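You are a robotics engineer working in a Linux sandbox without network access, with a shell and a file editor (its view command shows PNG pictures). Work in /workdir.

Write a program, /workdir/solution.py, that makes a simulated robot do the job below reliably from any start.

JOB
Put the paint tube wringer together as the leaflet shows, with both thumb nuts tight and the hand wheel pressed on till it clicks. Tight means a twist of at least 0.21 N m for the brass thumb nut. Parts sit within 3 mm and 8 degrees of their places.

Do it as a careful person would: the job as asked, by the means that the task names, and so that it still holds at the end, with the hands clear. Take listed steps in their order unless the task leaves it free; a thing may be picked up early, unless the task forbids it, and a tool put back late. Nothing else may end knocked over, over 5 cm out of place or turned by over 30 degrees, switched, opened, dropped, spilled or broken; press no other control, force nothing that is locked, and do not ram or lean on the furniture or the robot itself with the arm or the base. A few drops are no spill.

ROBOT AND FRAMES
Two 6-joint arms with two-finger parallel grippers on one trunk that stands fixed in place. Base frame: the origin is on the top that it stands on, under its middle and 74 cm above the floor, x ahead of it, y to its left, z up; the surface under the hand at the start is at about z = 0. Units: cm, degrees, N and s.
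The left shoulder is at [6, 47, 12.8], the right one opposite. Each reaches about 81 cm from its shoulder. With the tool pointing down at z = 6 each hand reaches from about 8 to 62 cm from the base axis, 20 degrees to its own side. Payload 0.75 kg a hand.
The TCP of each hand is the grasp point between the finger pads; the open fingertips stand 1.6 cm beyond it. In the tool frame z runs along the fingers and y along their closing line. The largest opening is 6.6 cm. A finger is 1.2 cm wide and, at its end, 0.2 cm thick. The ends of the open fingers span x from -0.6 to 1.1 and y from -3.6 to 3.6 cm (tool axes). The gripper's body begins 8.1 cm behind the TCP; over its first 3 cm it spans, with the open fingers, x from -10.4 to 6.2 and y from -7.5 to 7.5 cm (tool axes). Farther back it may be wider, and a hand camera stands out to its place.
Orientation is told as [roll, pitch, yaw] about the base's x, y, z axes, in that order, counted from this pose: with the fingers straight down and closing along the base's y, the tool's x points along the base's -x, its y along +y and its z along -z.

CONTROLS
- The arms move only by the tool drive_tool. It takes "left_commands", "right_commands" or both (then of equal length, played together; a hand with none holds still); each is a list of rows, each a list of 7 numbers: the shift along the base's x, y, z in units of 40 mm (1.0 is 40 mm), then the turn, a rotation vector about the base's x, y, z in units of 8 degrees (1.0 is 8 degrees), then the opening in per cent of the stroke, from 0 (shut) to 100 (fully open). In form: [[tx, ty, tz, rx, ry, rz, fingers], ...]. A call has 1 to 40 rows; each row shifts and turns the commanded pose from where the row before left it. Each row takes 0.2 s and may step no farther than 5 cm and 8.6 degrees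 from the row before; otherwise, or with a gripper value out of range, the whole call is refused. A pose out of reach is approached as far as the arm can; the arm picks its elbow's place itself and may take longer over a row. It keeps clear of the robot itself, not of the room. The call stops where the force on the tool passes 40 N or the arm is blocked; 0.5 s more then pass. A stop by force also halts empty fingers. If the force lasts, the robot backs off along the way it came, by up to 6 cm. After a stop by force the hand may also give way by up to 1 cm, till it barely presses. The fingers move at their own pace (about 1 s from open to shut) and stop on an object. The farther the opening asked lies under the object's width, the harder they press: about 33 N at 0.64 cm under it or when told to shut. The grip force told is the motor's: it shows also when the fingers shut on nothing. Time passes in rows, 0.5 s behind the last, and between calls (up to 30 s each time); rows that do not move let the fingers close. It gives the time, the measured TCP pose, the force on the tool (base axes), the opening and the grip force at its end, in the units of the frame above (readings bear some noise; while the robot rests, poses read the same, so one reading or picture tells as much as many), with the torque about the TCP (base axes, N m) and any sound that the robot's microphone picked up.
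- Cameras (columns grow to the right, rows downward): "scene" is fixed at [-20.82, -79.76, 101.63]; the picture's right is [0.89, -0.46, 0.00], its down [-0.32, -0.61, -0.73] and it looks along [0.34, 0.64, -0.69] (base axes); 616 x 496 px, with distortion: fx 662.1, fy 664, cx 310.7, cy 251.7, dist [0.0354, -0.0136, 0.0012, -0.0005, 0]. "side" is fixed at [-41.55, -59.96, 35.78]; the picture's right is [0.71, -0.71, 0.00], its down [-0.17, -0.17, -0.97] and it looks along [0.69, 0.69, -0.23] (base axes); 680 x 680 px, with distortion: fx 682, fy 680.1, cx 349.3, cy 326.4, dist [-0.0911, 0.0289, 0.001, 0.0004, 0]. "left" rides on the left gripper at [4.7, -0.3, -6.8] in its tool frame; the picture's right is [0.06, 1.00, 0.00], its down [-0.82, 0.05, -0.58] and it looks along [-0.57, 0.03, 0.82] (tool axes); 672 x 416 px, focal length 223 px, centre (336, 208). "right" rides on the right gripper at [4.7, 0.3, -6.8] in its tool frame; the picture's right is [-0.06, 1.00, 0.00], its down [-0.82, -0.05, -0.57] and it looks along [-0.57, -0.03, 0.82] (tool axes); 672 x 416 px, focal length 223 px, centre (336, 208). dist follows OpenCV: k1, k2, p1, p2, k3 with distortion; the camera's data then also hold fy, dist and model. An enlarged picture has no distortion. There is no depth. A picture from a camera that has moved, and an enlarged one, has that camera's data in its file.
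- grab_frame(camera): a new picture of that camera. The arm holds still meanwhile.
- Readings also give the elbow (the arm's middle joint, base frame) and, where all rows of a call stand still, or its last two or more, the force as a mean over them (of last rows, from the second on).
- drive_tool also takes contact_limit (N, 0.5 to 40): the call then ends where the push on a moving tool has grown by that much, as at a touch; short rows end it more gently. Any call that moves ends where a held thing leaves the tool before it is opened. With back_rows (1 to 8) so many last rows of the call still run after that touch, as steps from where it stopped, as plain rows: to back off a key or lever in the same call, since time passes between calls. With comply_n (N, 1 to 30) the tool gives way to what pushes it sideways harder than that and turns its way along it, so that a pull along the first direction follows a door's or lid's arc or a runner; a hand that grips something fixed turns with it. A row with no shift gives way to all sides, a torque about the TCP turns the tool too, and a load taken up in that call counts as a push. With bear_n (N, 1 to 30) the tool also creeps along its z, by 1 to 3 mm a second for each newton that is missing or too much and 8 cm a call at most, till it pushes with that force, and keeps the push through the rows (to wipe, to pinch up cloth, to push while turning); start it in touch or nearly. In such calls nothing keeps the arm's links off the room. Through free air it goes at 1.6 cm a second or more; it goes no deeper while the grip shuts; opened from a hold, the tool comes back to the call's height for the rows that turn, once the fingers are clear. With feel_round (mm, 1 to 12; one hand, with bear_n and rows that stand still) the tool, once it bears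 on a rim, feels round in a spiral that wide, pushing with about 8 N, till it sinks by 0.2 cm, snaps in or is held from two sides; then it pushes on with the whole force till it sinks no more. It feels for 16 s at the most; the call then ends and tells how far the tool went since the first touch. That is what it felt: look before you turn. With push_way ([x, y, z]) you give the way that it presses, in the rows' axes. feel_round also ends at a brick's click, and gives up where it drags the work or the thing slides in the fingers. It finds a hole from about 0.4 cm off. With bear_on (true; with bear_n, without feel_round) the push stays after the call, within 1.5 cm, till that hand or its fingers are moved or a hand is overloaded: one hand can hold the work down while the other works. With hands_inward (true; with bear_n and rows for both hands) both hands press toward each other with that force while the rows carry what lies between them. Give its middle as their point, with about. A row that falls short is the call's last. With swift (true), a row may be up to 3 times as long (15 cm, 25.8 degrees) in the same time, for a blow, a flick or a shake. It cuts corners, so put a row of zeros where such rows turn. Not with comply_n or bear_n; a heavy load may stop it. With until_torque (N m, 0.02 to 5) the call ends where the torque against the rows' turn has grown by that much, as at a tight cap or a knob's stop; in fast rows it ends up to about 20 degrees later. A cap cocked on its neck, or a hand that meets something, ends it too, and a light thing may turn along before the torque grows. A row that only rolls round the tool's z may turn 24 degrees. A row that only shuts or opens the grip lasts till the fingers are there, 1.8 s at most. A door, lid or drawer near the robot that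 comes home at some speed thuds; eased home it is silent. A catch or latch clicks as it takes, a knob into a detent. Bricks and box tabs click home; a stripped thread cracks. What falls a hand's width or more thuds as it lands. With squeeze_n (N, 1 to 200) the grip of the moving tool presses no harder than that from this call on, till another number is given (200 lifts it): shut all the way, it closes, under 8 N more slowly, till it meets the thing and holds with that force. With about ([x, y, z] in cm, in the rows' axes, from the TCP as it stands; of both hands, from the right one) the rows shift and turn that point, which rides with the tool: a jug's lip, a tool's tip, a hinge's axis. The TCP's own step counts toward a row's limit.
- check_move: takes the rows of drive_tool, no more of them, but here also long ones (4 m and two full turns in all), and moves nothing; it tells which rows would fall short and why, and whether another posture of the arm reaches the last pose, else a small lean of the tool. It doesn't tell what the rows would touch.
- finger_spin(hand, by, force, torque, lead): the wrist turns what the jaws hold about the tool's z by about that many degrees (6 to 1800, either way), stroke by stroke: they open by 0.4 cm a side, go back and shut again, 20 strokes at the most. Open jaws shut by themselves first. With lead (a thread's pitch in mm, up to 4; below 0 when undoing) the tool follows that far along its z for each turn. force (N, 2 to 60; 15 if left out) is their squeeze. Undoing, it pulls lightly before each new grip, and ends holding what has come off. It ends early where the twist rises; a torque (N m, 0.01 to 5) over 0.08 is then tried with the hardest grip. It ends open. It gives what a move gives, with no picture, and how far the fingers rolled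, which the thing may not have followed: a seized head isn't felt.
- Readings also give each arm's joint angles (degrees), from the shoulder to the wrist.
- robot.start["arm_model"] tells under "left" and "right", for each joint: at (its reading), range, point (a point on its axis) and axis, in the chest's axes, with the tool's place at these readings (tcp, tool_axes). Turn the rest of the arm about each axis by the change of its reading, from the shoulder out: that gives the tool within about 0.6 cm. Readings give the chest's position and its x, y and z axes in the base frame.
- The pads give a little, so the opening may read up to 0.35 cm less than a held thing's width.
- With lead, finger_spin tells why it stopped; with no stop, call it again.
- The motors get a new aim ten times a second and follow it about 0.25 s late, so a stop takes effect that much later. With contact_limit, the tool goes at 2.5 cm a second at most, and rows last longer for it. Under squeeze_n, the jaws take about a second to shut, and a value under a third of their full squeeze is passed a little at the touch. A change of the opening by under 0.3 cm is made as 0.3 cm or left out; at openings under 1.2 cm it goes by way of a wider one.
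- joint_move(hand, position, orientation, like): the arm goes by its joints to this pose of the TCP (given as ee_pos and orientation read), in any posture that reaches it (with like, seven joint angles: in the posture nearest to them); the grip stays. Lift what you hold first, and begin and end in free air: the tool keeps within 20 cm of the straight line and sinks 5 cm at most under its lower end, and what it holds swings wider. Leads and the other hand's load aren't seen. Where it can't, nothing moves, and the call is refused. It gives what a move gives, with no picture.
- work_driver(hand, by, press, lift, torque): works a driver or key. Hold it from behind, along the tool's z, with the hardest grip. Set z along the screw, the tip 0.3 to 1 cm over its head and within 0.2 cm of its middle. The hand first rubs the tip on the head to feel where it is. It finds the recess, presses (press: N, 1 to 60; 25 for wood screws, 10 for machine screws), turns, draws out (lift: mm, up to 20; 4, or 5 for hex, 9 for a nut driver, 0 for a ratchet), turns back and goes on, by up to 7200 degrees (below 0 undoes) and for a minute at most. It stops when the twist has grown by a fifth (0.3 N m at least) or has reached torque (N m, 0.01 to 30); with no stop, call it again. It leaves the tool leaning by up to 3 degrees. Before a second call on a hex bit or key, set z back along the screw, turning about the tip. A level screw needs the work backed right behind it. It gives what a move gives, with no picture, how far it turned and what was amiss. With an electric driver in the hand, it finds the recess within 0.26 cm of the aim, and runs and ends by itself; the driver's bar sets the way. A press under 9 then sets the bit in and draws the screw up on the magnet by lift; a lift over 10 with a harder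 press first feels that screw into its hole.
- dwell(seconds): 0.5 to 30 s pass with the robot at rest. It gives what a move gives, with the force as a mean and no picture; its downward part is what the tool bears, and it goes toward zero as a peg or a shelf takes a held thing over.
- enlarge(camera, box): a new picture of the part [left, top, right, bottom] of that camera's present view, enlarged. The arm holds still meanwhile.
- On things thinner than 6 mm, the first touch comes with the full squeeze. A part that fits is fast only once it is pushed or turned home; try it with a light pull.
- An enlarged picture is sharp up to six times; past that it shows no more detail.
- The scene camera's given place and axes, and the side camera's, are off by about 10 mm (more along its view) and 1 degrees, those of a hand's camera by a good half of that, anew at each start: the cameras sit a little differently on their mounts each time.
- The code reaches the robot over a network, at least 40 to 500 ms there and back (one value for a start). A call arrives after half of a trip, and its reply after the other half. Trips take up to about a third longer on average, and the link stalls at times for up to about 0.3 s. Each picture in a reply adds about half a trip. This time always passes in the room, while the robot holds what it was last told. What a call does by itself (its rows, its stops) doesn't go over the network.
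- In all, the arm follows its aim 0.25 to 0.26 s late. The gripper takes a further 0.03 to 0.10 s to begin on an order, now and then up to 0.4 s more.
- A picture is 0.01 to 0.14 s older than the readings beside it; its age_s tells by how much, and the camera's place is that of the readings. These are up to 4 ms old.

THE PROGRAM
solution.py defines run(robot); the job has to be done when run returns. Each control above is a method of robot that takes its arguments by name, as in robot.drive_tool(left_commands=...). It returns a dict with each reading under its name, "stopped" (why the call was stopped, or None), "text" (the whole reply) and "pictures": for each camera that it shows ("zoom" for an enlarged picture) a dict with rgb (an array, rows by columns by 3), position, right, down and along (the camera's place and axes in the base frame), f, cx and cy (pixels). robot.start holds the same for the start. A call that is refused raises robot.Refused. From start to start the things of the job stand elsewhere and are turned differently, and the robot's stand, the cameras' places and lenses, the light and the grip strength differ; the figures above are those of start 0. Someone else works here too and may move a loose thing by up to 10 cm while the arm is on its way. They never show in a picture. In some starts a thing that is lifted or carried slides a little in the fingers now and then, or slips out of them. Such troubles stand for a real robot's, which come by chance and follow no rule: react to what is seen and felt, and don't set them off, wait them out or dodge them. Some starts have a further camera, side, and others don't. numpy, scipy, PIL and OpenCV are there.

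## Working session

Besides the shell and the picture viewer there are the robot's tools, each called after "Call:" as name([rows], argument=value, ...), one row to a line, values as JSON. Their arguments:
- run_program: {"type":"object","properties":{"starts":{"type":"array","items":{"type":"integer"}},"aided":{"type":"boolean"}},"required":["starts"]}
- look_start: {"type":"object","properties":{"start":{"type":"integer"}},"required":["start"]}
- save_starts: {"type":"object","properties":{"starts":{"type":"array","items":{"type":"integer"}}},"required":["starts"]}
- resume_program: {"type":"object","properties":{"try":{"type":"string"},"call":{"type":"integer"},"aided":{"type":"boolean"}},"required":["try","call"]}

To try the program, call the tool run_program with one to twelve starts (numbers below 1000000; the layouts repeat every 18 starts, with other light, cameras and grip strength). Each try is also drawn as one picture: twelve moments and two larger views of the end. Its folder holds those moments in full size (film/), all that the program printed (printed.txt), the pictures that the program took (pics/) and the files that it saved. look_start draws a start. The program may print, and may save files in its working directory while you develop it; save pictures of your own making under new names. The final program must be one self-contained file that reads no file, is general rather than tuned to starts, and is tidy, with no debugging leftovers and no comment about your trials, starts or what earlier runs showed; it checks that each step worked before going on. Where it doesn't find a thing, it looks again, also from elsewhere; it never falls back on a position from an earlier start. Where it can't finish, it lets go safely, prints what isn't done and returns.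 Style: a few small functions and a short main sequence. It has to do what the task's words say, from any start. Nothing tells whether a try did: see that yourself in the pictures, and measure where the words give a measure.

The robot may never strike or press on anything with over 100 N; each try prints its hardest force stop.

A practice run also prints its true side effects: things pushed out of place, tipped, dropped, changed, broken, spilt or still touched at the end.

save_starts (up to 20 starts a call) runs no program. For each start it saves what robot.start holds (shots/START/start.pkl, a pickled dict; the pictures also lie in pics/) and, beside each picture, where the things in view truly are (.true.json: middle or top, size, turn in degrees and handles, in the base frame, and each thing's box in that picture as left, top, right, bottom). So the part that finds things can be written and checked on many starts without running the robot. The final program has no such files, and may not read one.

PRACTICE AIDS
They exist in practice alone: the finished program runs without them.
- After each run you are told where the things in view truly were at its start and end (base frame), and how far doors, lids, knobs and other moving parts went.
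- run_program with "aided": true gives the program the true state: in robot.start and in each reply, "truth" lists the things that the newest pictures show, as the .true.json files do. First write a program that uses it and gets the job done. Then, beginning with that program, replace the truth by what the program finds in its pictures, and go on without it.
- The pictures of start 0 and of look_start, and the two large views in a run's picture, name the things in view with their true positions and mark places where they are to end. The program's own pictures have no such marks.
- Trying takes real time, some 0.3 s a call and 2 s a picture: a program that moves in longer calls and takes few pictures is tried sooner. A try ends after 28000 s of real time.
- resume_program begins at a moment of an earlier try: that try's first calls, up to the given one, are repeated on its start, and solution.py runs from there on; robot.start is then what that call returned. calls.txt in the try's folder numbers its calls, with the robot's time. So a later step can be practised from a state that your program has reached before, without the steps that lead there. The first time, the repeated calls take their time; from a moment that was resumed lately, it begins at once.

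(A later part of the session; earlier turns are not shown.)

```bash
cd /workdir && cat src/c_shapes.py src/d_kin.py
```

```text
# ---------------------------------------------------------------- the wringer's shapes (cm)

BOARD_TOP, BASE_TOP, SLOT_FLOOR, POST_TOP, STUD_TOP = 0.6, 2.0, 5.2, 10.5, 12.3
SLOT_X, POST_Y, STUD_X, DOWEL_X = 1.95, 4.5, 1.5, -3.45


def frame_shape(*more):
    """Its origin lies on the table, under the middle of its base."""
    rounding = [(0.38 * (1 - np.cos(a)), BASE_TOP - 0.38 * (1 - np.sin(a))) for a in np.radians(np.arange(0, 91, 22.5))] + [(0, BOARD_TOP)]
    bodies = [np.vstack([box((i - 6.42, 6.42 - i), (i - 7.51, 7.51 - i), (z - 1e-4,)) for i, z in rounding])]
    for s in (1, -1):
        y = s * POST_Y
        bodies.append(box((SLOT_X - 0.645, SLOT_X + 0.645), (y - 0.495, y + 0.495), (BASE_TOP, SLOT_FLOOR)))
        for e in (1, -1):
            bodies.append(np.vstack([box(SLOT_X + e * np.array([0.645, 2.19]), (y - 0.495, y + 0.495), (BASE_TOP, POST_TOP - 0.23)),
                                     box(SLOT_X + e * np.array([0.83, 2.19]), (y - 0.41, y + 0.41), (POST_TOP,))]))
        bodies.append(lathe([(POST_TOP, 0.29), (STUD_TOP - 0.13, 0.29), (STUD_TOP - 0.01, 0.2)], (SLOT_X - s * STUD_X, y), 24))
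        bodies.append(lathe([(BASE_TOP, 0.39), (3.07, 0.39), (3.38, 0.28)], (DOWEL_X, s * 1.6), 24))
    shape = Shape([*bodies, *more], 0.15)
    shape.keep(shape.points[:, 2] > BASE_TOP - 0.39)
    return shape


@functools.cache
def fingers_shape(width):
    """Both fingers at this opening, in the tool's axes. Only their ends have edges that are worth comparing."""
    def section(s, x, y, z):
        return box(x, s * (width / 2 + np.array(y)), (z,))
    ends = [np.vstack([section(s, (-0.145, 0.855), (0, 0.144), 1.6), section(s, (-1.8, 1.76), (0.46, 2.21), -3)]) for s in (1, -1)]
    roots = [np.vstack([section(s, (-1.5, 1.7), (0.35, 1.9), -2), section(s, (-2.6, 3), (0.2, 4), -6.5)]) for s in (1, -1)]
    shape = Shape(ends, 0.1, plain=roots)
    shape.keep(shape.points[:, 2] > -1.6)
    return shape


def block_shape():
    """The flanges run along x."""
    body = np.vstack([box((-0.6, 0.6), (-0.565, 0.565), (-0.6, 0.6)), box((-0.5, 0.5), (-0.565, 0.565), (-0.7, 0.7))])
    flange = np.vstack([box((-1.05, 1.05), (0.565,), (-0.35, 0.35)), box((-1.05, 1.05), (0.645, 0.875), (-0.43, 0.43))])
    return Shape([body, flange, -flange], 0.05)


def nut_shape():
    bodies = [lathe([(-0.7, 0.99), (-0.3, 0.99)]), lathe([(-0.3, 1.32), (-0.2, 1.385), (0.6, 1.385), (0.7, 1.33)])]
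    return Shape(bodies, 0.06, holes=[((0, 0, 0.7 * s), 0.32, s) for s in (1, -1)])


def wheel_shape():
    bodies, a = [lathe([(-1.5, 1.0), (0.2, 1.0)])], np.radians(np.r_[-15:16:5, 165:196:5])
    for b in a + np.arange(6)[:, None] * np.pi / 6:
        r = 2.32 + 0.074 * np.cos(12 * a)
        bodies.append(np.vstack([np.c_[(r - i) * np.cos(b), (r - i) * np.sin(b), 0 * b + z] for z, i in ((0.1, 0.19), (0.3, 0), (1.3, 0), (1.5, 0.19))]))
    return Shape(bodies, 0.08)


def roller_shape(stub):
    """It lies along y, the stub toward -y."""
    bodies = [lathe([(-3.3, 1.08), (-3.21, 1.24), (3.21, 1.24), (3.3, 1.08)]), lathe([(-3.9, 0.78), (3.9, 0.78)]), lathe([(-5.6, 0.6), (5.6, 0.6)])]
    bodies += stub * [lathe([(5.6, 0.39), (7.15, 0.39), (7.28, 0.3)])]
    return Shape([b @ turn(X, 90).T for b in bodies], 0.1)


def plate_shape():
    return Shape([box((-2.3, 2.3), (-5.7, 5.7), (-0.4, 0.4))], 0.1, holes=[((-s * STUD_X, s * POST_Y, 0.4 * u), 0.375, u) for s in (1, -1) for u in (1, -1)])


def bed_shape():
    return Shape([box((-1.7, 1.7), (-2.8, 2.8), (-2.4, 2.4))], 0.1)


def leaflet_shape():
    """The printed face of the easel; its origin lies on the table, under the ridge."""
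    return Shape([np.vstack([box((-9.65, -9.5), (-21, 21), (0,)), box((0, 0.15), (-21, 21), (26.5,))])], 0.5)


FRAME, LEAFLET = frame_shape(), leaflet_shape()
BRIDGED_FRAME = frame_shape(plate_shape().corners + [SLOT_X, 0, POST_TOP + 0.4])


# ---------------------------------------------------------------- the parts

FINGERTIP, WIDEST = 1.6, 6.6
Grip = collections.namedtuple('Grip', 'pose width cost final')


def grips(across, width, depths, leans, final=(), middle=0 * Z):
    """Tool poses in a part's axes. The fingers close across one axis, lean about it, and reach some depth past the middle.
    With the final leans, the best first, the part can be fitted."""
    found = []
    for y, lean, depth in itertools.product((across, -across), leans, depths):
        z = turn(across, lean) @ -Z
        cost = depths.index(depth) + (abs(lean - final[0]) / 15 if lean in final else 0)
        found.append(Grip(pose(middle + (depth - FINGERTIP) * z, np.c_[np.cross(y, z), y, z]), width, cost, lean in final))
    return found


def spins(axis, count):
    return [turn(axis, 360 * k / count) for k in range(count)]


@dataclasses.dataclass(eq=False)
class Kind:
    shape: Shape
    twins: list  # turns that leave it looking the same
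    rests: list  # how it can lie on a flat top, the right way up first
    leans: list  # how else it may be found lying
    grips: list
    keys: list  # its points that first meet the frame
    entry: float  # how far short of its place they meet it
    play: float  # how closely they have to be lined up
    axis: np.ndarray = None  # set if its turn about this axis doesn't matter
    loose: float = 0.0  # how far short of its place it stays till it is screwed or pressed home

    def height(self, R):
        return -(self.shape.corners @ R[2]).min()

    def headings(self, lies):
        """The given ways of lying at all headings that look different."""
        found = []
        for R in [H @ L for L in lies for H in spins(Z, 48 if self.shape.radius > 4 else 24)]:
            if not found or np.einsum('fij,tij->ft', found, R @ np.array(self.twins)).max() < 2.999:
                found.append(R)
        return found

    def align(self, R, to):
        """Orientation R, turned as little as will make the part look as it does at orientation to."""
        to = max((to @ S for S in self.twins), key=lambda W: (W * R).sum())
        return to if self.axis is None else onto(R @ self.axis, to @ self.axis) @ R


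UPRIGHT, ROUND, HALF = np.eye(3), range(-165, 181, 15), range(-75, 91, 15)
FLIPS = [UPRIGHT, turn(Z, 180), turn(X, 180), turn(Y, 180)]
ROLLER = dict(rests=[UPRIGHT], leans=[], grips=grips(X, 2.48, [0.6], range(-30, 31, 10), (0, -10, 10)),
              keys=[(0, -POST_Y, -0.6), (0, POST_Y, -0.6)], play=0.1, axis=Y)
BRASS_ROLLER = Kind(roller_shape(True), [UPRIGHT], entry=5.3, **ROLLER)
STEEL_ROLLER = Kind(roller_shape(False), spins(Z, 2), entry=2.7, **ROLLER)
BLOCK = dict(shape=block_shape(), twins=FLIPS, rests=[UPRIGHT, turn(X, 90), turn(Y, 90)], leans=[turn(X, 28), turn(Y, 28)],
             grips=grips(Y, 1.75, [0.4, 0.15], HALF, (0, -15, 15, -30, 30)) + grips(X, 2.1, [0.4, 0.15], HALF),
             keys=[(-1, 0, -0.7), (1, 0, -0.7)], play=0.1)
SPACER_BLOCK, PRESSURE_BLOCK = Kind(entry=4.1, **BLOCK), Kind(entry=1.5, **BLOCK)
PLATE = Kind(plate_shape(), spins(Z, 2), [UPRIGHT, turn(Y, 90), turn(Y, 180)], [],
             grips(X, 4.6, [0.4, 0.1], range(-30, 31, 10), (0, -10, 10)) + grips(X, 4.6, [0.1], [180]),
             keys=[(-STUD_X, POST_Y, -0.4), (STUD_X, -POST_Y, -0.4)], entry=1.8, play=0.05)
NUT = Kind(nut_shape(), spins(Z, 24), [UPRIGHT, turn(X, 90), turn(X, 180)], [turn(X, 20), turn(X, 52)],
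           grips(X, 2.77, [0.55, 0.3], ROUND, (0,), 0.2 * Z), keys=[(0, 0, -0.7)], entry=1.0, play=0.035, axis=Z, loose=0.45)
BED = Kind(bed_shape(), spins(Z, 2), [UPRIGHT, turn(X, 90), turn(Y, 90)], [],
           grips(Y, 5.6, [0], range(-30, 31, 15), (-15,), 0.9 * Z) + grips(X, 3.4, [0], range(-30, 31, 15), (), 0.9 * Z),
           keys=[(0, -1.6, -2.4), (0, 1.6, -2.4)], entry=1.4, play=0.05)
WHEEL = Kind(wheel_shape(), spins(Z, 12), [UPRIGHT, turn(X, 90) @ turn(Z, 15), turn(X, 180)], [turn(X, 53), turn(X, 53) @ turn(Z, 15)],
             [g._replace(pose=pose(R=turn(Z, 15)) @ g.pose) for g in grips(X, 4.7, [0.5], ROUND, (-45,), 0.8 * Z)],
             keys=[(0, 0, -1.5)], entry=1.6, play=0.04, axis=Z, loose=0.45)


@dataclasses.dataclass(eq=False)
class Part:
    name: str
    kind: Kind
    place: np.ndarray  # where it belongs, in the frame's axes
    tint: tuple = ((0.9, 0.85), (1.22, 9))  # the least and the most of red over green, and of green over blue
    hand: str = 'left'  # which hand fits it
    pose: np.ndarray = None  # where it was last seen lying
    fitted: bool = False  # it has been seen in its place
    fast: bool = False  # it has been drawn tight, or has clicked

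    @property
    def done(self):
        return self.fitted and (self.fast or not self.kind.loose)

    def looks_right(self, view, T):
        """Whether most of the part would be in view at T, and its colour shows there."""
        points = apply(T, 0.7 * self.kind.shape.points[::5])
        seen = view.shows(points)
        if seen.mean() < 0.55:
            return False
        colour = sample(view.tone, view.project(points[seen])[None])[0].mean(0)
        return (colour[:2] / colour[1:] > self.tint[0]).all() and (colour[:2] / colour[1:] < self.tint[1]).all()


def leaflet_steps():
    """The parts in the leaflet's order."""
    def in_slot(height, y=0.0):
        return pose([SLOT_X, y, SLOT_FLOOR + height])
    sides = (-POST_Y, POST_Y)
    return [Part('brass roller', BRASS_ROLLER, in_slot(0.6), ((0.9, 1.11), (1.22, 9))),
            *[Part('white spacer block', SPACER_BLOCK, in_slot(1.9, y)) for y in sides],
            Part('steel roller', STEEL_ROLLER, in_slot(3.2), ((0.9, 0.85), (1.22, 1.11))),
            *[Part('red pressure block', PRESSURE_BLOCK, in_slot(4.5, y), ((1.22, 0.85), (9, 9))) for y in sides],
            Part('bridge plate', PLATE, pose([SLOT_X, 0, POST_TOP + 0.4])),
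            *[Part('thumb nut', NUT, pose([SLOT_X - np.sign(y) * STUD_X, y, POST_TOP + 1.5])) for y in sides],
            Part('tube bed', BED, pose([DOWEL_X, 0, BASE_TOP + 2.4])),
            Part('hand wheel', WHEEL, in_slot(0.6, -7.2) @ pose(R=turn(X, 90) @ turn(Z, -15)), hand='right')]


# ---------------------------------------------------------------- the arms

UPPER_ARM, FOREARM, WRIST, REACH = 30.594, 30.0, 20.0, 59.6
FLANGE = np.array([[0, 0, 1.0], [0, 1, 0], [-1, 0, 0]])
LOWEST, HIGHEST = np.radians([[-170, -160, -5, -120, 12, -168], [170, -12, 160, 120, 121, 168]])
LAG = np.radians([0.19, 1.12, 0.55, 0.21, 0.31, 0.2])  # how far friction holds each joint back from its aim
STIFFNESS, IDLE_TORQUE = np.degrees([1.7, 1.7, 1.7, 0.55, 0.55, 0.17]), np.array([0, -0.7, -0.25, 0, 0, 0])  # N m a radian, N m
FOCAL, PICTURE, CRUISE = 223, np.array([672, 416]), 19.0


class Mishap(Exception):
    """A step didn't work; the part has to be looked for and taken again."""


def about(axis, angle):
    R, c, s = np.eye(3), np.cos(angle), np.sin(angle)
    i, j = (axis + 1) % 3, (axis + 2) % 3
    R[i, i], R[i, j], R[j, i], R[j, j] = c, -s, s, c
    return R


def downward(yaw=0.0, pitch=0.0, roll=0.0):
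    return turn(Z, yaw) @ turn(Y, pitch) @ turn(X, roll) @ np.diag([-1.0, 1, -1])


def backed(T, distance):
    return T @ pose(-distance * Z)


def above(T):
    return pose(Z * max(0, CRUISE - T[2, 3])) @ T


def forward(shoulder, q):
    A = about(2, q[0]) @ about(1, q[1])
    B = A @ about(1, q[2])
    C = B @ about(0, q[3]) @ about(1, q[4]) @ about(0, q[5])
    return pose(shoulder + UPPER_ARM * A[:, 0] + FOREARM * B[:, 0] + WRIST * C[:, 0], C @ FLANGE)


def joints(shoulder, T):
    w = backed(T, WRIST)[:3, 3] - shoulder
    d = np.linalg.norm(w)
    lift = np.arcsin(w[2] / d) + np.arccos(np.clip((UPPER_ARM ** 2 + d * d - FOREARM ** 2) / (2 * UPPER_ARM * d), -1, 1))
    bend = np.arccos(np.clip((d * d - UPPER_ARM ** 2 - FOREARM ** 2) / (2 * UPPER_ARM * FOREARM), -1, 1))
    swing = np.arctan2(w[1], w[0])
    M = (about(2, swing) @ about(1, bend - lift)).T @ T[:3, :3] @ FLANGE.T
    return np.array([swing, -lift, bend, np.arctan2(M[1, 0], -M[2, 0]), np.arccos(np.clip(M[0, 0], -1, 1)), np.arctan2(M[0, 1], M[0, 2])])


class Hand:
    """One arm with its gripper and camera. q is the joints as read, q + offsets as they truly are, q + slack as last ordered."""

    def __init__(self, robot, name, side):
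        self.robot, self.name, self.side, self.shoulder = robot, name, side, np.array([6, 47 * side, 12.8])
        self.offsets, self.slack, self.opening = np.zeros(6), np.zeros(6), WIDEST
        self.part = self.held = self.grip = None  # what it holds, that part's pose in the tool's axes, and the grip as planned
        self.read(robot.start)
        self.order = self.tool[:3, :3]  # the tool's turn as last ordered
        camera = robot.start['pictures'][name]
        axes = Rotation.from_matrix(np.c_[camera['right'], camera['down'], camera['along']]).as_matrix()
        self.mount = inv(self.tool) @ pose(camera['position'], axes)

    def read(self, reply):
        roll, pitch, yaw = reply[self.name + '_orientation']
        self.q = joints(self.shoulder, pose(reply[self.name + '_ee_pos'], downward(yaw, pitch, roll)))
        self.width, self.reply = reply[self.name + '_width'], reply

    def call(self, control, **arguments):
        try:
            self.read(getattr(self.robot, control)(**arguments))
        except self.robot.Refused as refusal:
            raise Mishap(f'the robot refused a move ({refusal})')

    def at(self, q):
        return forward(self.shoulder, q + self.offsets)

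    @property
    def tool(self):
        return self.at(self.q)

    @property
    def load(self):
        return self.tool @ self.held

    def solve(self, T):
        """The joint readings for pose T, or for the nearest pose at that height if T is too far."""
        w = backed(T, WRIST)[:3, 3] - self.shoulder
        short = min(0, np.sqrt(max(REACH ** 2 - w[2] ** 2, 1)) / np.hypot(*w[:2]) - 1)
        return joints(self.shoulder, pose(short * w * [1, 1, 0]) @ T) - self.offsets

    def reaches(self, T):
        q = self.solve(T)
        return np.linalg.norm(backed(T, WRIST)[:3, 3] - self.shoulder) < REACH - 0.8 and (q > LOWEST + 0.1).all() and (q < HIGHEST - 0.1).all()

    def play(self, rows, **options):
        for row in rows:
            self.order = Rotation.from_rotvec(8 * row[3:], degrees=True).as_matrix() @ self.order
        for i in range(0, len(rows), 40):
            commands = [[*map(float, row), min(100.0, 100 * self.opening / WIDEST)] for row in rows[i:i + 40]]
            self.call('drive_tool', **{self.name + '_commands': commands}, **options)
            if self.reply['stopped']:
                break

    def sense(self):
        """Tells from the motors' torques how far the joints' aims lie beyond them."""
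        force, torque = np.array(self.reply[self.name + '_contact_force']), np.array(self.reply[self.name + '_ft_torque'])
        here, *moved = [backed(forward(self.shoulder, self.q + 1e-5 * e), WRIST) for e in np.eye(7, 6, -1)]
        work = np.array([force @ (T - here)[:3, 3] / 100 + torque @ rotvec(T[:3, :3] @ here[:3, :3].T) for T in moved])
        self.slack = (-work / 1e-5 - IDLE_TORQUE) / STIFFNESS

    def anchor(self):
        """Orders the present pose anew, so that the ordered turn is known exactly."""
        place = dict(position=self.reply[self.name + '_ee_pos'], orientation=self.reply[self.name + '_orientation'])
        self.call('joint_move', hand=self.name, **place)
        self.order = downward(*place['orientation'][::-1])

    def roll(self, to, **options):
        """Rolls the wrist alone to this angle. Gives the torque against it."""
        angle = to - np.degrees(self.q[5])
        n = int(abs(angle) / 23.5) + 1
        self.play([np.r_[0, 0, 0, self.order[:, 2] * angle / n / 8]] * n, **options)
        return -np.sign(angle) * self.tool[:3, 2] @ self.reply[self.name + '_ft_torque']

    def drive(self, aims, **options):
        """Orders the joints through these aims, a row or more for each."""
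        rows, last = [], self.q + self.slack
        for aim in aims:
            A, B = forward(self.shoulder, last), forward(self.shoulder, aim)
            step = np.r_[(B[:3, 3] - A[:3, 3]) / 4, np.degrees(rotvec(B[:3, :3] @ A[:3, :3].T)) / 8].round(7)
            n = int(max(np.linalg.norm(step[:3]) / 1.2, np.linalg.norm(step[3:]) / 1.05)) + 1
            rows, last = rows + [step / n] * n, aim
        self.play(rows, **options)
        self.slack = 0 * LAG if self.reply['stopped'] else last - self.q
        if self.part and self.width < self.grip.width / 2:
            self.part = None
            raise Mishap('it left the fingers')

    def move(self, *poses, pace=3.5, free=True):
        """Goes straight from pose to pose, each joint's aim ahead by its lag. free says that nothing will be touched."""
        aims, last, slack = [], self.q, self.slack.clip(-LAG, LAG)
        for T in poses:
            start, goal = last, self.solve(T)
            a, b = self.at(start)[:3, 3], self.at(goal)[:3, 3]
            n = int(max(np.linalg.norm(b - a) / pace, abs(goal - start)[3:].max() / np.radians(7))) + 1
            for t in np.r_[1:n, n - 0.5, n - 0.15, n] / n:
                q = self.solve(pose(a + t * (b - a), self.at(start + t * (goal - start))[:3, :3]))
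                slack, last = (slack + 4 * (q - last)).clip(-LAG, LAG), q
                aims.append(q + slack)
        self.drive(aims)
        if self.reply['stopped']:
            raise Mishap('the arm was stopped: ' + str(self.reply['stopped']))
        if free:
            self.slack = np.where(abs(slack) < LAG, self.slack.clip(-LAG, LAG), slack)

    def travel(self, T):
        """Goes to T; unless it is close by, up and over everything."""
        step = twist(inv(self.tool) @ T)
        near = np.linalg.norm(step[:3]) < 3 and np.linalg.norm(step[3:]) < 0.3
        self.move(*([] if near else [above(self.tool), above(T)]), T)

    def bear(self, way, distance, force, **options):
        """Creeps straight along way, about so far, or till it presses with that force."""
        lead = (4 * (self.solve(pose(0.5 * way) @ self.tool) - self.q)).clip(-LAG, LAG) if distance else self.slack
        self.drive([self.q + lead] * int(np.clip(distance / 0.22, 2, 40)), bear_n=force, push_way=[*map(float, way)], **options)
        self.slack = 0 * LAG if self.reply['stopped'] else lead

    def set_fingers(self, opening, squeeze=200):
        self.opening = opening
        self.play([np.zeros(6)], squeeze_n=squeeze)

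    def let_go(self, opening):
        self.part = None
        self.set_fingers(opening)
        self.sense()

    def rates(self, points):
        """How points in the tool's axes move with each joint."""
        return np.array([apply(self.at(self.q + 1e-5 * e), points) - apply(self.tool, points) for e in np.eye(6)]) / 1e-5

    def nudge(self, points, goals, way, play):
        """Lines points in the tool's axes up with their goals, seen along way. Friction holds the arm while its light joints are tapped."""
        def miss():
            return ((goals - apply(self.tool, points)) @ flat).ravel()
        flat, light = np.eye(3) - np.outer(way, way), np.array([1, 0, 0, 0, 1, 1])
        boost, before, rest = np.zeros(6), np.zeros(6), self.q
        for n in range(10):
            if np.linalg.norm(miss().reshape(-1, 3), axis=1).max() < play + 0.008 * n:
                break
            J, start = (self.rates(points) @ flat).reshape(6, -1).T * light, np.where(light, self.q, rest)
            step = np.linalg.solve(J.T @ J + 0.3 * np.eye(6), J.T @ miss())
            step *= abs(step) * np.linalg.norm(J, axis=0) / len(points) ** 0.5 > 0.45 * play
            boost *= step * before > 0
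            tap = start + step + np.sign(step) * LAG * (0.9 + boost)
            self.drive([tap, tap, start + step / 2])
            boost, before = np.where((self.q - start) * np.sign(step) < 0.3 * abs(step), boost + 0.3, boost / 2), step
            self.slack += 0.5 * light * (self.q - start - step)  # a joint that strays shows where its aim truly lies

    def look(self, point, radius, cover=()):
        """A picture round a point, wide enough for a ball of that radius."""
        camera = self.tool @ self.mount
        c = apply(inv(camera), point)
        half = PICTURE / 2 * np.clip(FOCAL * radius * np.linalg.norm(c) / c[2] ** 2 / (PICTURE[1] / 2), 1 / 6, 1)
        middle = np.clip(PICTURE / 2 + FOCAL * c[:2] / max(c[2], 1), half, PICTURE - half)
        reply = self.robot.enlarge(camera=self.name, box=[round(v) for v in (*(middle - half), *(middle + half))])
        return View(reply['pictures']['zoom'], camera, [(fingers_shape(round(self.width, 1)), self.tool), *cover])
```

```bash
cd /workdir && cat src/e_cal.py src/f_see.py
```

```text
# ---------------------------------------------------------------- the bench

@functools.cache
def hand_points(opening):
    """Points over the hand's skin in the tool's axes, and how much room each should have."""
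    def skin(x, y, z, step):
        return box(*[np.linspace(a, b, int((b - a) / step) + 2) for a, b in (x, y, z)])
    depth = np.array([0, 0.4, 0.9, 1.6, 2.4, 3.4, 4.6, 6, 7.5])
    sections = [box(np.array([-1, 0, 1]) * min(0.6 + 0.32 * d, 2.6), s * (opening / 2 + np.array([0.08 * d, 0.2 + 0.44 * d])), (FINGERTIP - d,))
                for d in depth for s in (1, -1)]
    body = np.vstack([skin((-2.6, 2.6), (-7.5, 7.5), (-10.3, -7.6), 1.5), skin((3, 6.2), (-1, 1), (-8.6, -6.7), 1.5),
                      skin((-11, -4), (-2.6, 2.6), (-13.7, -9.6), 2), skin((-3.5, 3.5), (-3.5, 3.5), (-23, -11), 4)])
    return np.vstack(sections + [body]), np.r_[np.repeat(0.25 + 0.12 * depth, 12), np.full(len(body), 2.0)]


class Bench:
    """The robot's hands and what is known of the things before them."""

    def __init__(self, robot):
        self.hands = {'left': Hand(robot, 'left', 1), 'right': Hand(robot, 'right', -1)}
        self.parts, self.frame, self.leaflet = leaflet_steps(), None, None

    def known(self, but=None):
        return [(p, self.frame @ p.place if p.fitted else p.pose) for p in self.parts if p is not but and (p.fitted or p.pose is not None)]

    def cover(self, but=None):
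        return [(p.kind.shape, T) for p, T in self.known(but)] + [(FRAME, self.frame), (LEAFLET, self.leaflet)]

    def floor(self, point):
        """The height of the flat top under a point."""
        x, y, _ = apply(inv(self.frame), point)
        return BASE_TOP if abs(x) < 6.4 and abs(y) < 7.5 else BOARD_TOP if abs(x - 4) < 12 and abs(y) < 31 else 0.0

    def lying(self, kind, point, R):
        return pose([point[0], point[1], self.floor(point) + kind.height(R)], R)

    def obstacles(self, but=None):
        """Boxes, as the poses of their middles and half their sizes. The table and the board come first."""
        F = self.frame
        boxes = [(pose(-5 * Z), (200, 200, 5)), (F @ pose([4, 0, 0]), (12, 31, BOARD_TOP)),
                 (F, (6.5, 7.5, BASE_TOP)), (F @ pose([DOWEL_X, 0, 0]), (0.4, 2, 3.4)), (F @ pose([10, -24, 0]), (0.6, 0.6, 2.6)),
                 *[(F @ pose([SLOT_X, y, 0]), (2.2, 0.6, STUD_TOP)) for y in (-POST_Y, POST_Y)],
                 (self.leaflet @ pose([-4.6, 0, 13.2], turn(Y, 20)), (0.5, 21.5, 14.5)),
                 *[(pose(R=turn(Z, a)), (4.9, 2.9, 5.5)) for a in (0, 60, 120)], (pose([-1, 0, 0]), (4, 3.3, 40)),
                 *[(pose(hand.shoulder), (8, 8, 13)) for hand in self.hands.values()],
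                 *[(T, abs(p.kind.shape.corners).max(0)) for p, T in self.known(but)]]
        return np.array([inv(T) for T, _ in boxes]), np.array([half for _, half in boxes])


def distances(points, obstacles):
    """How far each point is from the nearest of the obstacles."""
    into, half = obstacles
    outside = abs(points @ into[:, :3, :3].transpose(0, 2, 1) + into[:, None, :3, 3]) - half[:, None]
    return (np.linalg.norm(outside.clip(0), axis=2) + outside.max(2).clip(max=0)).min(0)


# ---------------------------------------------------------------- getting to know the robot

def station(hand, y=32, x=26):
    return pose([x, y * hand.side, 31], downward(-90 * hand.side))


def find_fingers(view, shape, tool):
    """The pose at which the dark fingers really show, given the pose at which they should."""
    image, best = np.log(view.smooth(1.4).mean(2)), (-9, tool)
    shifts = np.mgrid[-72:73:2, -72:73:2].reshape(2, -1).T
    for stretch in np.arange(-0.24, 0.24, 0.011):
        T = pose(stretch * (tool[:3, 3] - view.eye)) @ tool
        index = shown(view, shape, T)
        index = index[shape.facing(apply(inv(T), view.eye))[1][index] & (shape.points[index, 2] > 0.2)]
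        uv, across, _ = trace(view, shape, T, index)
        outward = view.project(apply(T, (shape.points + 0.01 * (shape.n1 + shape.n2))[index])) - uv
        across *= 3 * np.sign((outward * across).sum(1, keepdims=True))
        score = (sample(image, uv + across + shifts[:, None]) - sample(image, uv - across + shifts[:, None])).clip(-0.3, 0.3).mean(1)
        if score.max() > best[0]:
            depth = (T[:3, 3] - view.eye) @ view.camera[:3, 2] + 1
            best = score.max(), pose(view.camera[:3, :2] @ shifts[score.argmax()] * depth / view.f) @ T
    return fit(view, shape, best[1], leeway(1, 0.4), (10, 6, 4, 3), tool)


def learn_mount(hand):
    """Sees where the camera sits, by the fingers in its picture."""
    for y in (32, 24, 38):
        hand.travel(station(hand, y))
        view = hand.look(apply(hand.tool, Z), 4.2)
        view.cover = []
        agrees, T = find_fingers(view, fingers_shape(round(hand.width, 2)), hand.tool)
        if agrees > 0.7:
            hand.mount = inv(T) @ view.camera
            return
    raise Mishap(f'the {hand.name} camera does not show the fingers clearly')


def find_frame(bench):
    hand = bench.hands['left']
    for y in (32, 18, 4, 40):
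        hand.travel(station(hand, y))
        view = hand.look(apply(hand.tool, [-20, 0, 31]), 22)
        guesses = [pose([x, y - d, 0], R) for x in range(12, 45, 8) for d in range(4, 45, 8) for R in spins(Z, 36)]
        agrees, T = search(view, FRAME, guesses, leeway((5.5, 5.5, 1.5), (3, 3, 8)), keep=10)
        if agrees > 0.5:
            bench.frame = pose([*T[:2, 3], 0], onto(T[:3, 2], Z) @ T[:3, :3])
            return
    raise Mishap('the frame is not to be seen')


def learn_joints(bench, sightings):
    """Finds the joints' offsets and the frame's pose from (hand, its joints, its tool's pose in the frame's axes)."""
    def take(v):
        bench.frame = pose([v[0], v[1], 0], about(2, v[2]))
        bench.hands['left'].offsets, bench.hands['right'].offsets = v[3:9], v[9:]
        misses = [twist(inv(hand.at(q)) @ bench.frame @ T) / np.repeat([0.1, 0.004], 3) for hand, q, T in sightings]
        return np.concatenate([*misses, v[3:] / 0.03])
    take(least_squares(take, np.r_[bench.frame[:2, 3], rotvec(bench.frame[:3, :3])[2], np.zeros(12)], loss='soft_l1', f_scale=2).x)


def calibrate(bench):
    """Looks at the frame from several sides with each hand, and so learns how the joints' readings are off."""
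    for hand in bench.hands.values():
        learn_mount(hand)
    find_frame(bench)
    sightings = []
    for hand, yaws in zip(bench.hands.values(), [(-90, -10, 60, -150, -50, 25), (90, 20, 140, 55, 115)]):
        seen = len(sightings)
        for yaw in yaws:
            aside = turn(Z, yaw) @ [-3, 0, 0] if hand.side > 0 else [-4, -11, 0]
            hand.travel(pose(bench.frame[:3, 3] + aside + [0, 0, CRUISE], downward(yaw)))
            view = hand.look(apply(bench.frame, 3 * Z), 12)
            guesses = [bench.frame @ pose(z * Z, turn(Z, a)) for a in range(-8, 9, 4) for z in (-1.5, 0, 1.5)]
            agrees, T = search(view, FRAME, guesses, leeway((4, 4, 1.5), 4))
            if agrees > 0.62:
                sightings.append((hand, hand.q, inv(T) @ hand.tool))
                learn_joints(bench, sightings)
            if len(sightings) - seen == (4 if hand.side > 0 else 3):
                break
        if len(sightings) - seen < 2:
            raise Mishap(f'the {hand.name} camera does not show the frame clearly')
        hand.travel(station(hand))


def find_leaflet(bench):
    """Finds the leaflet's easel, to keep clear of it. Unseen, it is taken to stand right behind the board."""
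    hand = bench.hands['right']
    for y in (-6, -14):
        hand.travel(pose([22, y, 24], downward()))
        view = hand.look(apply(hand.tool, Z), 99)
        guesses = [bench.frame @ pose([x, d, 0], turn(Z, a)) for x in range(26, 39, 3) for d in range(-18, 13, 5) for a in range(-12, 13, 4)]
        agrees, bench.leaflet = search(view, LEAFLET, guesses, leeway((2.5, 3, 0.3), (0.5, 0.5, 3)))
        if agrees > 0.45:
            return
    bench.leaflet = bench.frame @ pose([27, -5, 0])


# ---------------------------------------------------------------- finding the parts

FLAT, LEANING = leeway((1, 1, 0.35), (1.5, 1.5, 10)), leeway((1, 1, 0.4), 14)


def widened(doubt, distance):
    return doubt + np.diag([distance ** 2, distance ** 2, 0, 0, 0, 0])


def could_lie(bench, view, part, T):
    """Whether what shows at T could be the part, and is not inside something else."""
    into, half = bench.obstacles(part)
    return distances(T[None, :3, 3], (into[2:], half[2:]))[0] > 0.3 and part.looks_right(view, T)


def spots(bench, view, part, lies):
    """Places where a wide view seems to show the part, the likeliest first."""
    kind, bare = part.kind, copy.copy(view)
    bare.cover = []
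    grid = box(range(1, 56, 7), range(-42, 43, 7), (1,))
    guesses = [bench.lying(kind, p, R) for p in grid[bare.shows(grid)] for R in kind.headings(lies)]
    ranked, scale = rank(bare, kind.shape, guesses, widened(FLAT, 4))
    chosen = []
    for _, T in ranked[:300]:
        if len(chosen) < 8 and all(np.linalg.norm(T[:3, 3] - C[:3, 3]) > 2 for C in chosen) and could_lie(bench, view, part, T):
            chosen.append(T)
    fits = sorted((fit(view, kind.shape, T, FLAT, (4 * scale, 3, 2.5)) for T in chosen), key=lambda r: -r[0])
    return [T[:3, 3] for agrees, T in fits if agrees > 0.35 and could_lie(bench, view, part, T)][:3]


def inspect(bench, hand, part, spot, reach=1.2, least=0.46):
    """Looks closely at a spot. If the part lies there, however it may be turned, its pose is noted."""
    kind = part.kind
    view = hand.look(spot, kind.shape.radius + reach, bench.cover(part))
    found = [search(view, kind.shape, [bench.lying(kind, spot, R) for R in kind.headings(lies)], widened(doubt, reach))
             for lies, doubt in ((kind.rests, FLAT), (kind.leans + kind.rests[:1], LEANING))]
    agrees, T = found[found[1][0] > found[0][0] + 0.03]
    part.pose = T if agrees > least and could_lie(bench, view, part, T) else None
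    return part.pose is not None


def survey(bench, parts):
    """Looks over the table, from more and more places, till these parts are found."""
    left, right = bench.hands.values()
    first = [(left, 32, 26), (right, 14, 26), (right, 30, 30), (left, 14, 22)]
    again = [(hand, y, x) for y, x in ((22, 38), (20, 18), (6, 30), (36, 22)) for hand in (right, left)]
    for n, (hand, y, x) in enumerate(first + again):
        missing = sorted((part for part in parts if part.pose is None), key=lambda part: -part.kind.shape.radius)
        if not missing:
            return
        visit(bench, hand, station(hand, y, x))
        view = hand.look(apply(hand.tool, [-6, 0, 31]), 18)
        for part in missing:
            view.cover[1:] = bench.cover(part)
            lies = part.kind.rests[:1] + part.kind.leans[:1] if n < len(first) else part.kind.rests + part.kind.leans
            any(inspect(bench, hand, part, spot, least=0.58 - 0.008 * n) for spot in spots(bench, view, part, lies))


def see_held(bench, hand):
    """Sees how the part sits in the fingers, and gives how far that is from where it was thought to be."""
    kind, tool, before = hand.part.kind, hand.tool, hand.held
    view = hand.look(apply(tool, before[:3, 3]), kind.shape.radius + 0.6, bench.cover())
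    doubt = leeway((0.5, 0.15, 0.5), (2, 8, 2 if kind.axis is None else 6), tool[:3, :3])
    for sizes in ([0], [0, -1, 1], [0, -1, 1, -2, 2, -3, 3]):
        guesses = [tool @ pose(before[:3, 3] + [0, 0, 0.3 * z], turn(Y, 10 * a) @ before[:3, :3]) for z in sizes for a in sizes]
        agrees, T = search(view, kind.shape, guesses, doubt * (1 + max(sizes)))
        if agrees > 0.58:
            break
    if agrees < 0.4:
        raise Mishap('it does not show in the fingers')
    hand.held = inv(tool) @ T
    return np.linalg.norm(apply(hand.held, kind.keys) - apply(before, kind.keys), axis=1).max()


def see_frame(bench, hand):
    """Sees where the frame stands from this hand."""
    shape = BRIDGED_FRAME if any(p.fitted and p.kind is PLATE for p in bench.parts) else FRAME
    cover = [(p.kind.shape, T) for p, T in bench.known() if not (p.fitted and p.kind is PLATE)]
    cover += [(hand.part.kind.shape, hand.tool @ hand.held)] if hand.part else []
    middle = apply(bench.frame, [SLOT_X, 0, 6])
    agrees, T = search(hand.look(middle, 9 if hand.side > 0 else 13, cover), shape, [bench.frame], leeway((0.8, 0.8, 0.3), 1))
    if agrees < 0.48:
        guesses = [bench.frame @ pose([x, y, 0], turn(Z, a)) for x in (-6, 0, 6) for y in (-6, 0, 6) for a in range(-30, 31, 5)]
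        agrees, T = search(hand.look(middle, 20, cover), shape, guesses, leeway((4, 4, 0.3), (1, 1, 4)))
    if agrees < 0.48:
        raise Mishap('the frame does not show where it stood')
    bench.frame = T
```

```bash
cd /workdir && cat src/g_pick.py
```

```text
# ---------------------------------------------------------------- picking up and setting down

GAP, STANDOFF = 0.5, 6.5  # room beside each finger, and how far back the hand looks before it takes something


def visit(bench, hand, T):
    """Takes a hand to T, once the other is out of the way."""
    for other in bench.hands.values():
        if other is not hand and other.tool[1, 3] * other.side < 26:
            other.travel(station(other))
    hand.travel(T)


def strain(hand, T, opening, obstacles, fingers=True):
    """How awkward it is for the hand to stand at T; infinite where it can't."""
    tilt = between(T[:3, 2], -Z)
    if tilt > 52 or not hand.reaches(T):
        return np.inf
    points, wanted = hand_points(opening)
    room = (distances(apply(T, points), obstacles) / wanted)[(wanted > 1.5) | fingers].min()
    q = hand.solve(T)
    return np.inf if room < 0.3 else tilt / 30 + (q[5] / 2.5) ** 2 + (q[2] < 0.6) + 4 * max(0, 1 - room)


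def fitting_strain(bench, hand, part, grip):
    if hand.name != part.hand or not grip.final:
        return np.inf
    T = bench.frame @ part.place @ grip.pose
    return strain(hand, T, grip.width + GAP, bench.obstacles(part), fingers=False) if hand.reaches(backed(T, -2)) else np.inf


def ways_to_take(bench, part, T):
    """Each way to take the part lying at T, the best first: (cost, whether it can be fitted so, hand, grip, the part's pose for it)."""
    obstacles, ways = bench.obstacles(part), []
    for hand, grip in itertools.product(bench.hands.values(), part.kind.grips):
        later = None
        for P in [T @ pose(R=S) for S in part.kind.twins]:
            now = strain(hand, P @ grip.pose, min(grip.width + 2 * GAP, WIDEST), obstacles)
            if now < np.inf:
                later = later or fitting_strain(bench, hand, part, grip)
                ways.append((now + grip.cost + min(later, 20), later < np.inf, hand, grip, P))
    return sorted(ways, key=lambda way: way[0])


def free_spots(bench, part):
    """Flat places with room round them, the best for passing from hand to hand first."""
    into, half = bench.obstacles(part)
    grid, ring = box(range(8, 45, 2), range(-30, 25, 2), (0,)), lathe([(0, part.kind.shape.radius + 1)], sides=12)
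    grid = np.array([p + Z * bench.floor(p) for p in grid if len({bench.floor(p + r) for r in ring}) == 1])
    room = distances(grid + Z, (into[2:], half[2:])) - part.kind.shape.radius
    far = np.max([np.linalg.norm(grid - hand.shoulder, axis=1) for hand in bench.hands.values()], axis=0)
    order = np.argsort(far.clip(55) - 1.5 * room.clip(max=5))
    return grid[order[room[order] > 1.5]]


def way_to_set_down(bench, hand, part, grip, rest):
    """A tool pose at which a part in this grip can be left lying as rest, and be taken from there to good purpose."""
    kind, obstacles = part.kind, bench.obstacles(part)
    down = rest @ grip.pose[:3, 2]
    spare = np.clip(between(down, -Z) - 36, 0, 24) * (kind.shape.radius < 3)  # a small part may be left leaning, to settle
    if between(down, -Z) - spare > 52:
        return None
    leaning = turn(unit(np.cross(down, -Z) + 1e-12), spare) @ rest
    for spot in free_spots(bench, part)[:40:3]:
        options = [(strain(hand, bench.lying(kind, spot, H @ leaning) @ grip.pose, min(grip.width + 2 * GAP, WIDEST), obstacles), H) for H in spins(Z, 12)]
        for cost, H in sorted(options, key=lambda option: option[0])[:8]:
            if cost < np.inf:
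                ways = ways_to_take(bench, part, bench.lying(kind, spot, H @ rest))
                if ways and ways[0][0] < (6 if rest is kind.rests[0] else 99):
                    return bench.lying(kind, spot, H @ leaning)
    return None


def plan(bench, part):
    """The hand and grip to take the part with, the part's pose for that grip, and where to set it down (None if it can be fitted)."""
    ways = ways_to_take(bench, part, part.pose)
    if ways and ways[0][1]:
        return *ways[0][2:], None
    for rest in part.kind.rests:
        tried = set()
        for _, _, hand, grip, P in ways:
            if (hand, id(grip)) not in tried and len(tried) < 6 and between(rest @ grip.pose[:3, 2], -Z) < 76:
                tried.add((hand, id(grip)))
                T = way_to_set_down(bench, hand, part, grip, rest)
                if T is not None:
                    return hand, grip, P, T
    raise Mishap('no hand can take it as it lies')


def approach(bench, part):
    """Brings a hand over the part, looking again till it lies where the plan has it."""
    for _ in range(4):
        hand, grip, P, later = plan(bench, part)
        hand.opening = min(grip.width + 2 * GAP, WIDEST)
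        visit(bench, hand, backed(P @ grip.pose, STANDOFF))
        spot = part.pose[:3, 3]
        if not (inspect(bench, hand, part, spot) or inspect(bench, hand, part, spot, 4)):
            raise Mishap('it is not where it was')
        seen = pose(part.pose[:3, 3], part.kind.align(P[:3, :3], part.pose[:3, :3]))
        change = twist(inv(P) @ seen)
        if np.linalg.norm(change[:3]) < 1.5 and np.linalg.norm(change[3:]) < 0.15:
            return hand, grip, seen, later
    raise Mishap('it keeps lying elsewhere')


def grasp(bench, hand, part, grip, P):
    """Comes down over the part, which lies at pose P, and shuts the fingers on it."""
    kind, T = part.kind, P @ grip.pose
    clear = FINGERTIP - apply(inv(grip.pose), kind.shape.corners)[:, 2].min() + 0.5
    hand.move(backed(T, clear), pace=2)
    view = hand.look(P[:3, 3], kind.shape.radius + 1, bench.cover(part))
    agrees, seen = search(view, kind.shape, [P], leeway((0.4, 0.4, 0.15), 1.5))
    if agrees < 0.4:
        raise Mishap('it has moved')
    T = pose(seen[:3, 3] - P[:3, 3]) @ T
    if np.linalg.norm((inv(T) @ hand.tool)[:2, 3]) > 0.2:
        hand.nudge([Z], apply(T, [Z]), T[:3, 2], 0.12)
    hand.move(T, pace=1.2)
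    hand.set_fingers(0)
    hand.held, part.pose = inv(hand.tool) @ pose(seen[:3, 3], P[:3, :3]), None
    hand.held[1, 3] = inv(grip.pose)[1, 3]
    if not -0.5 < hand.width - grip.width < 0.4:
        part.pose = seen
        raise Mishap('the fingers did not close on it')
    hand.part, hand.grip = part, grip


def set_down(bench, hand, P):
    """Leaves the held part at pose P."""
    part = hand.part
    R = P[:3, :3] @ hand.grip.pose[:3, :3]
    hand.travel(pose(3 * Z) @ P @ hand.grip.pose)
    see_held(bench, hand)
    T = bench.lying(part.kind, P[:3, 3], R @ hand.held[:3, :3]) @ inv(hand.held)
    hand.move(pose(0.05 * Z) @ T, pace=1.2)
    part.pose = hand.tool @ hand.held
    hand.let_go(min(hand.width + 2 * GAP, WIDEST))
    hand.move(backed(hand.tool, STANDOFF), pace=2)
    inspect(bench, hand, part, part.pose[:3, 3])


def fetch(bench, part):
    """Gets the part into the hand that fits it, in a grip that suits its place."""
    for _ in range(5):
        survey(bench, [part])
        if part.pose is None:
            raise Mishap('it is not to be seen')
        hand, grip, P, later = approach(bench, part)
        grasp(bench, hand, part, grip, P)
        hand.move(pose(4 * Z) @ hand.tool, pace=2)
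        see_held(bench, hand)
        if later is None:
            return
        set_down(bench, hand, later)
    raise Mishap('it could not be brought into a fitting grip')
```

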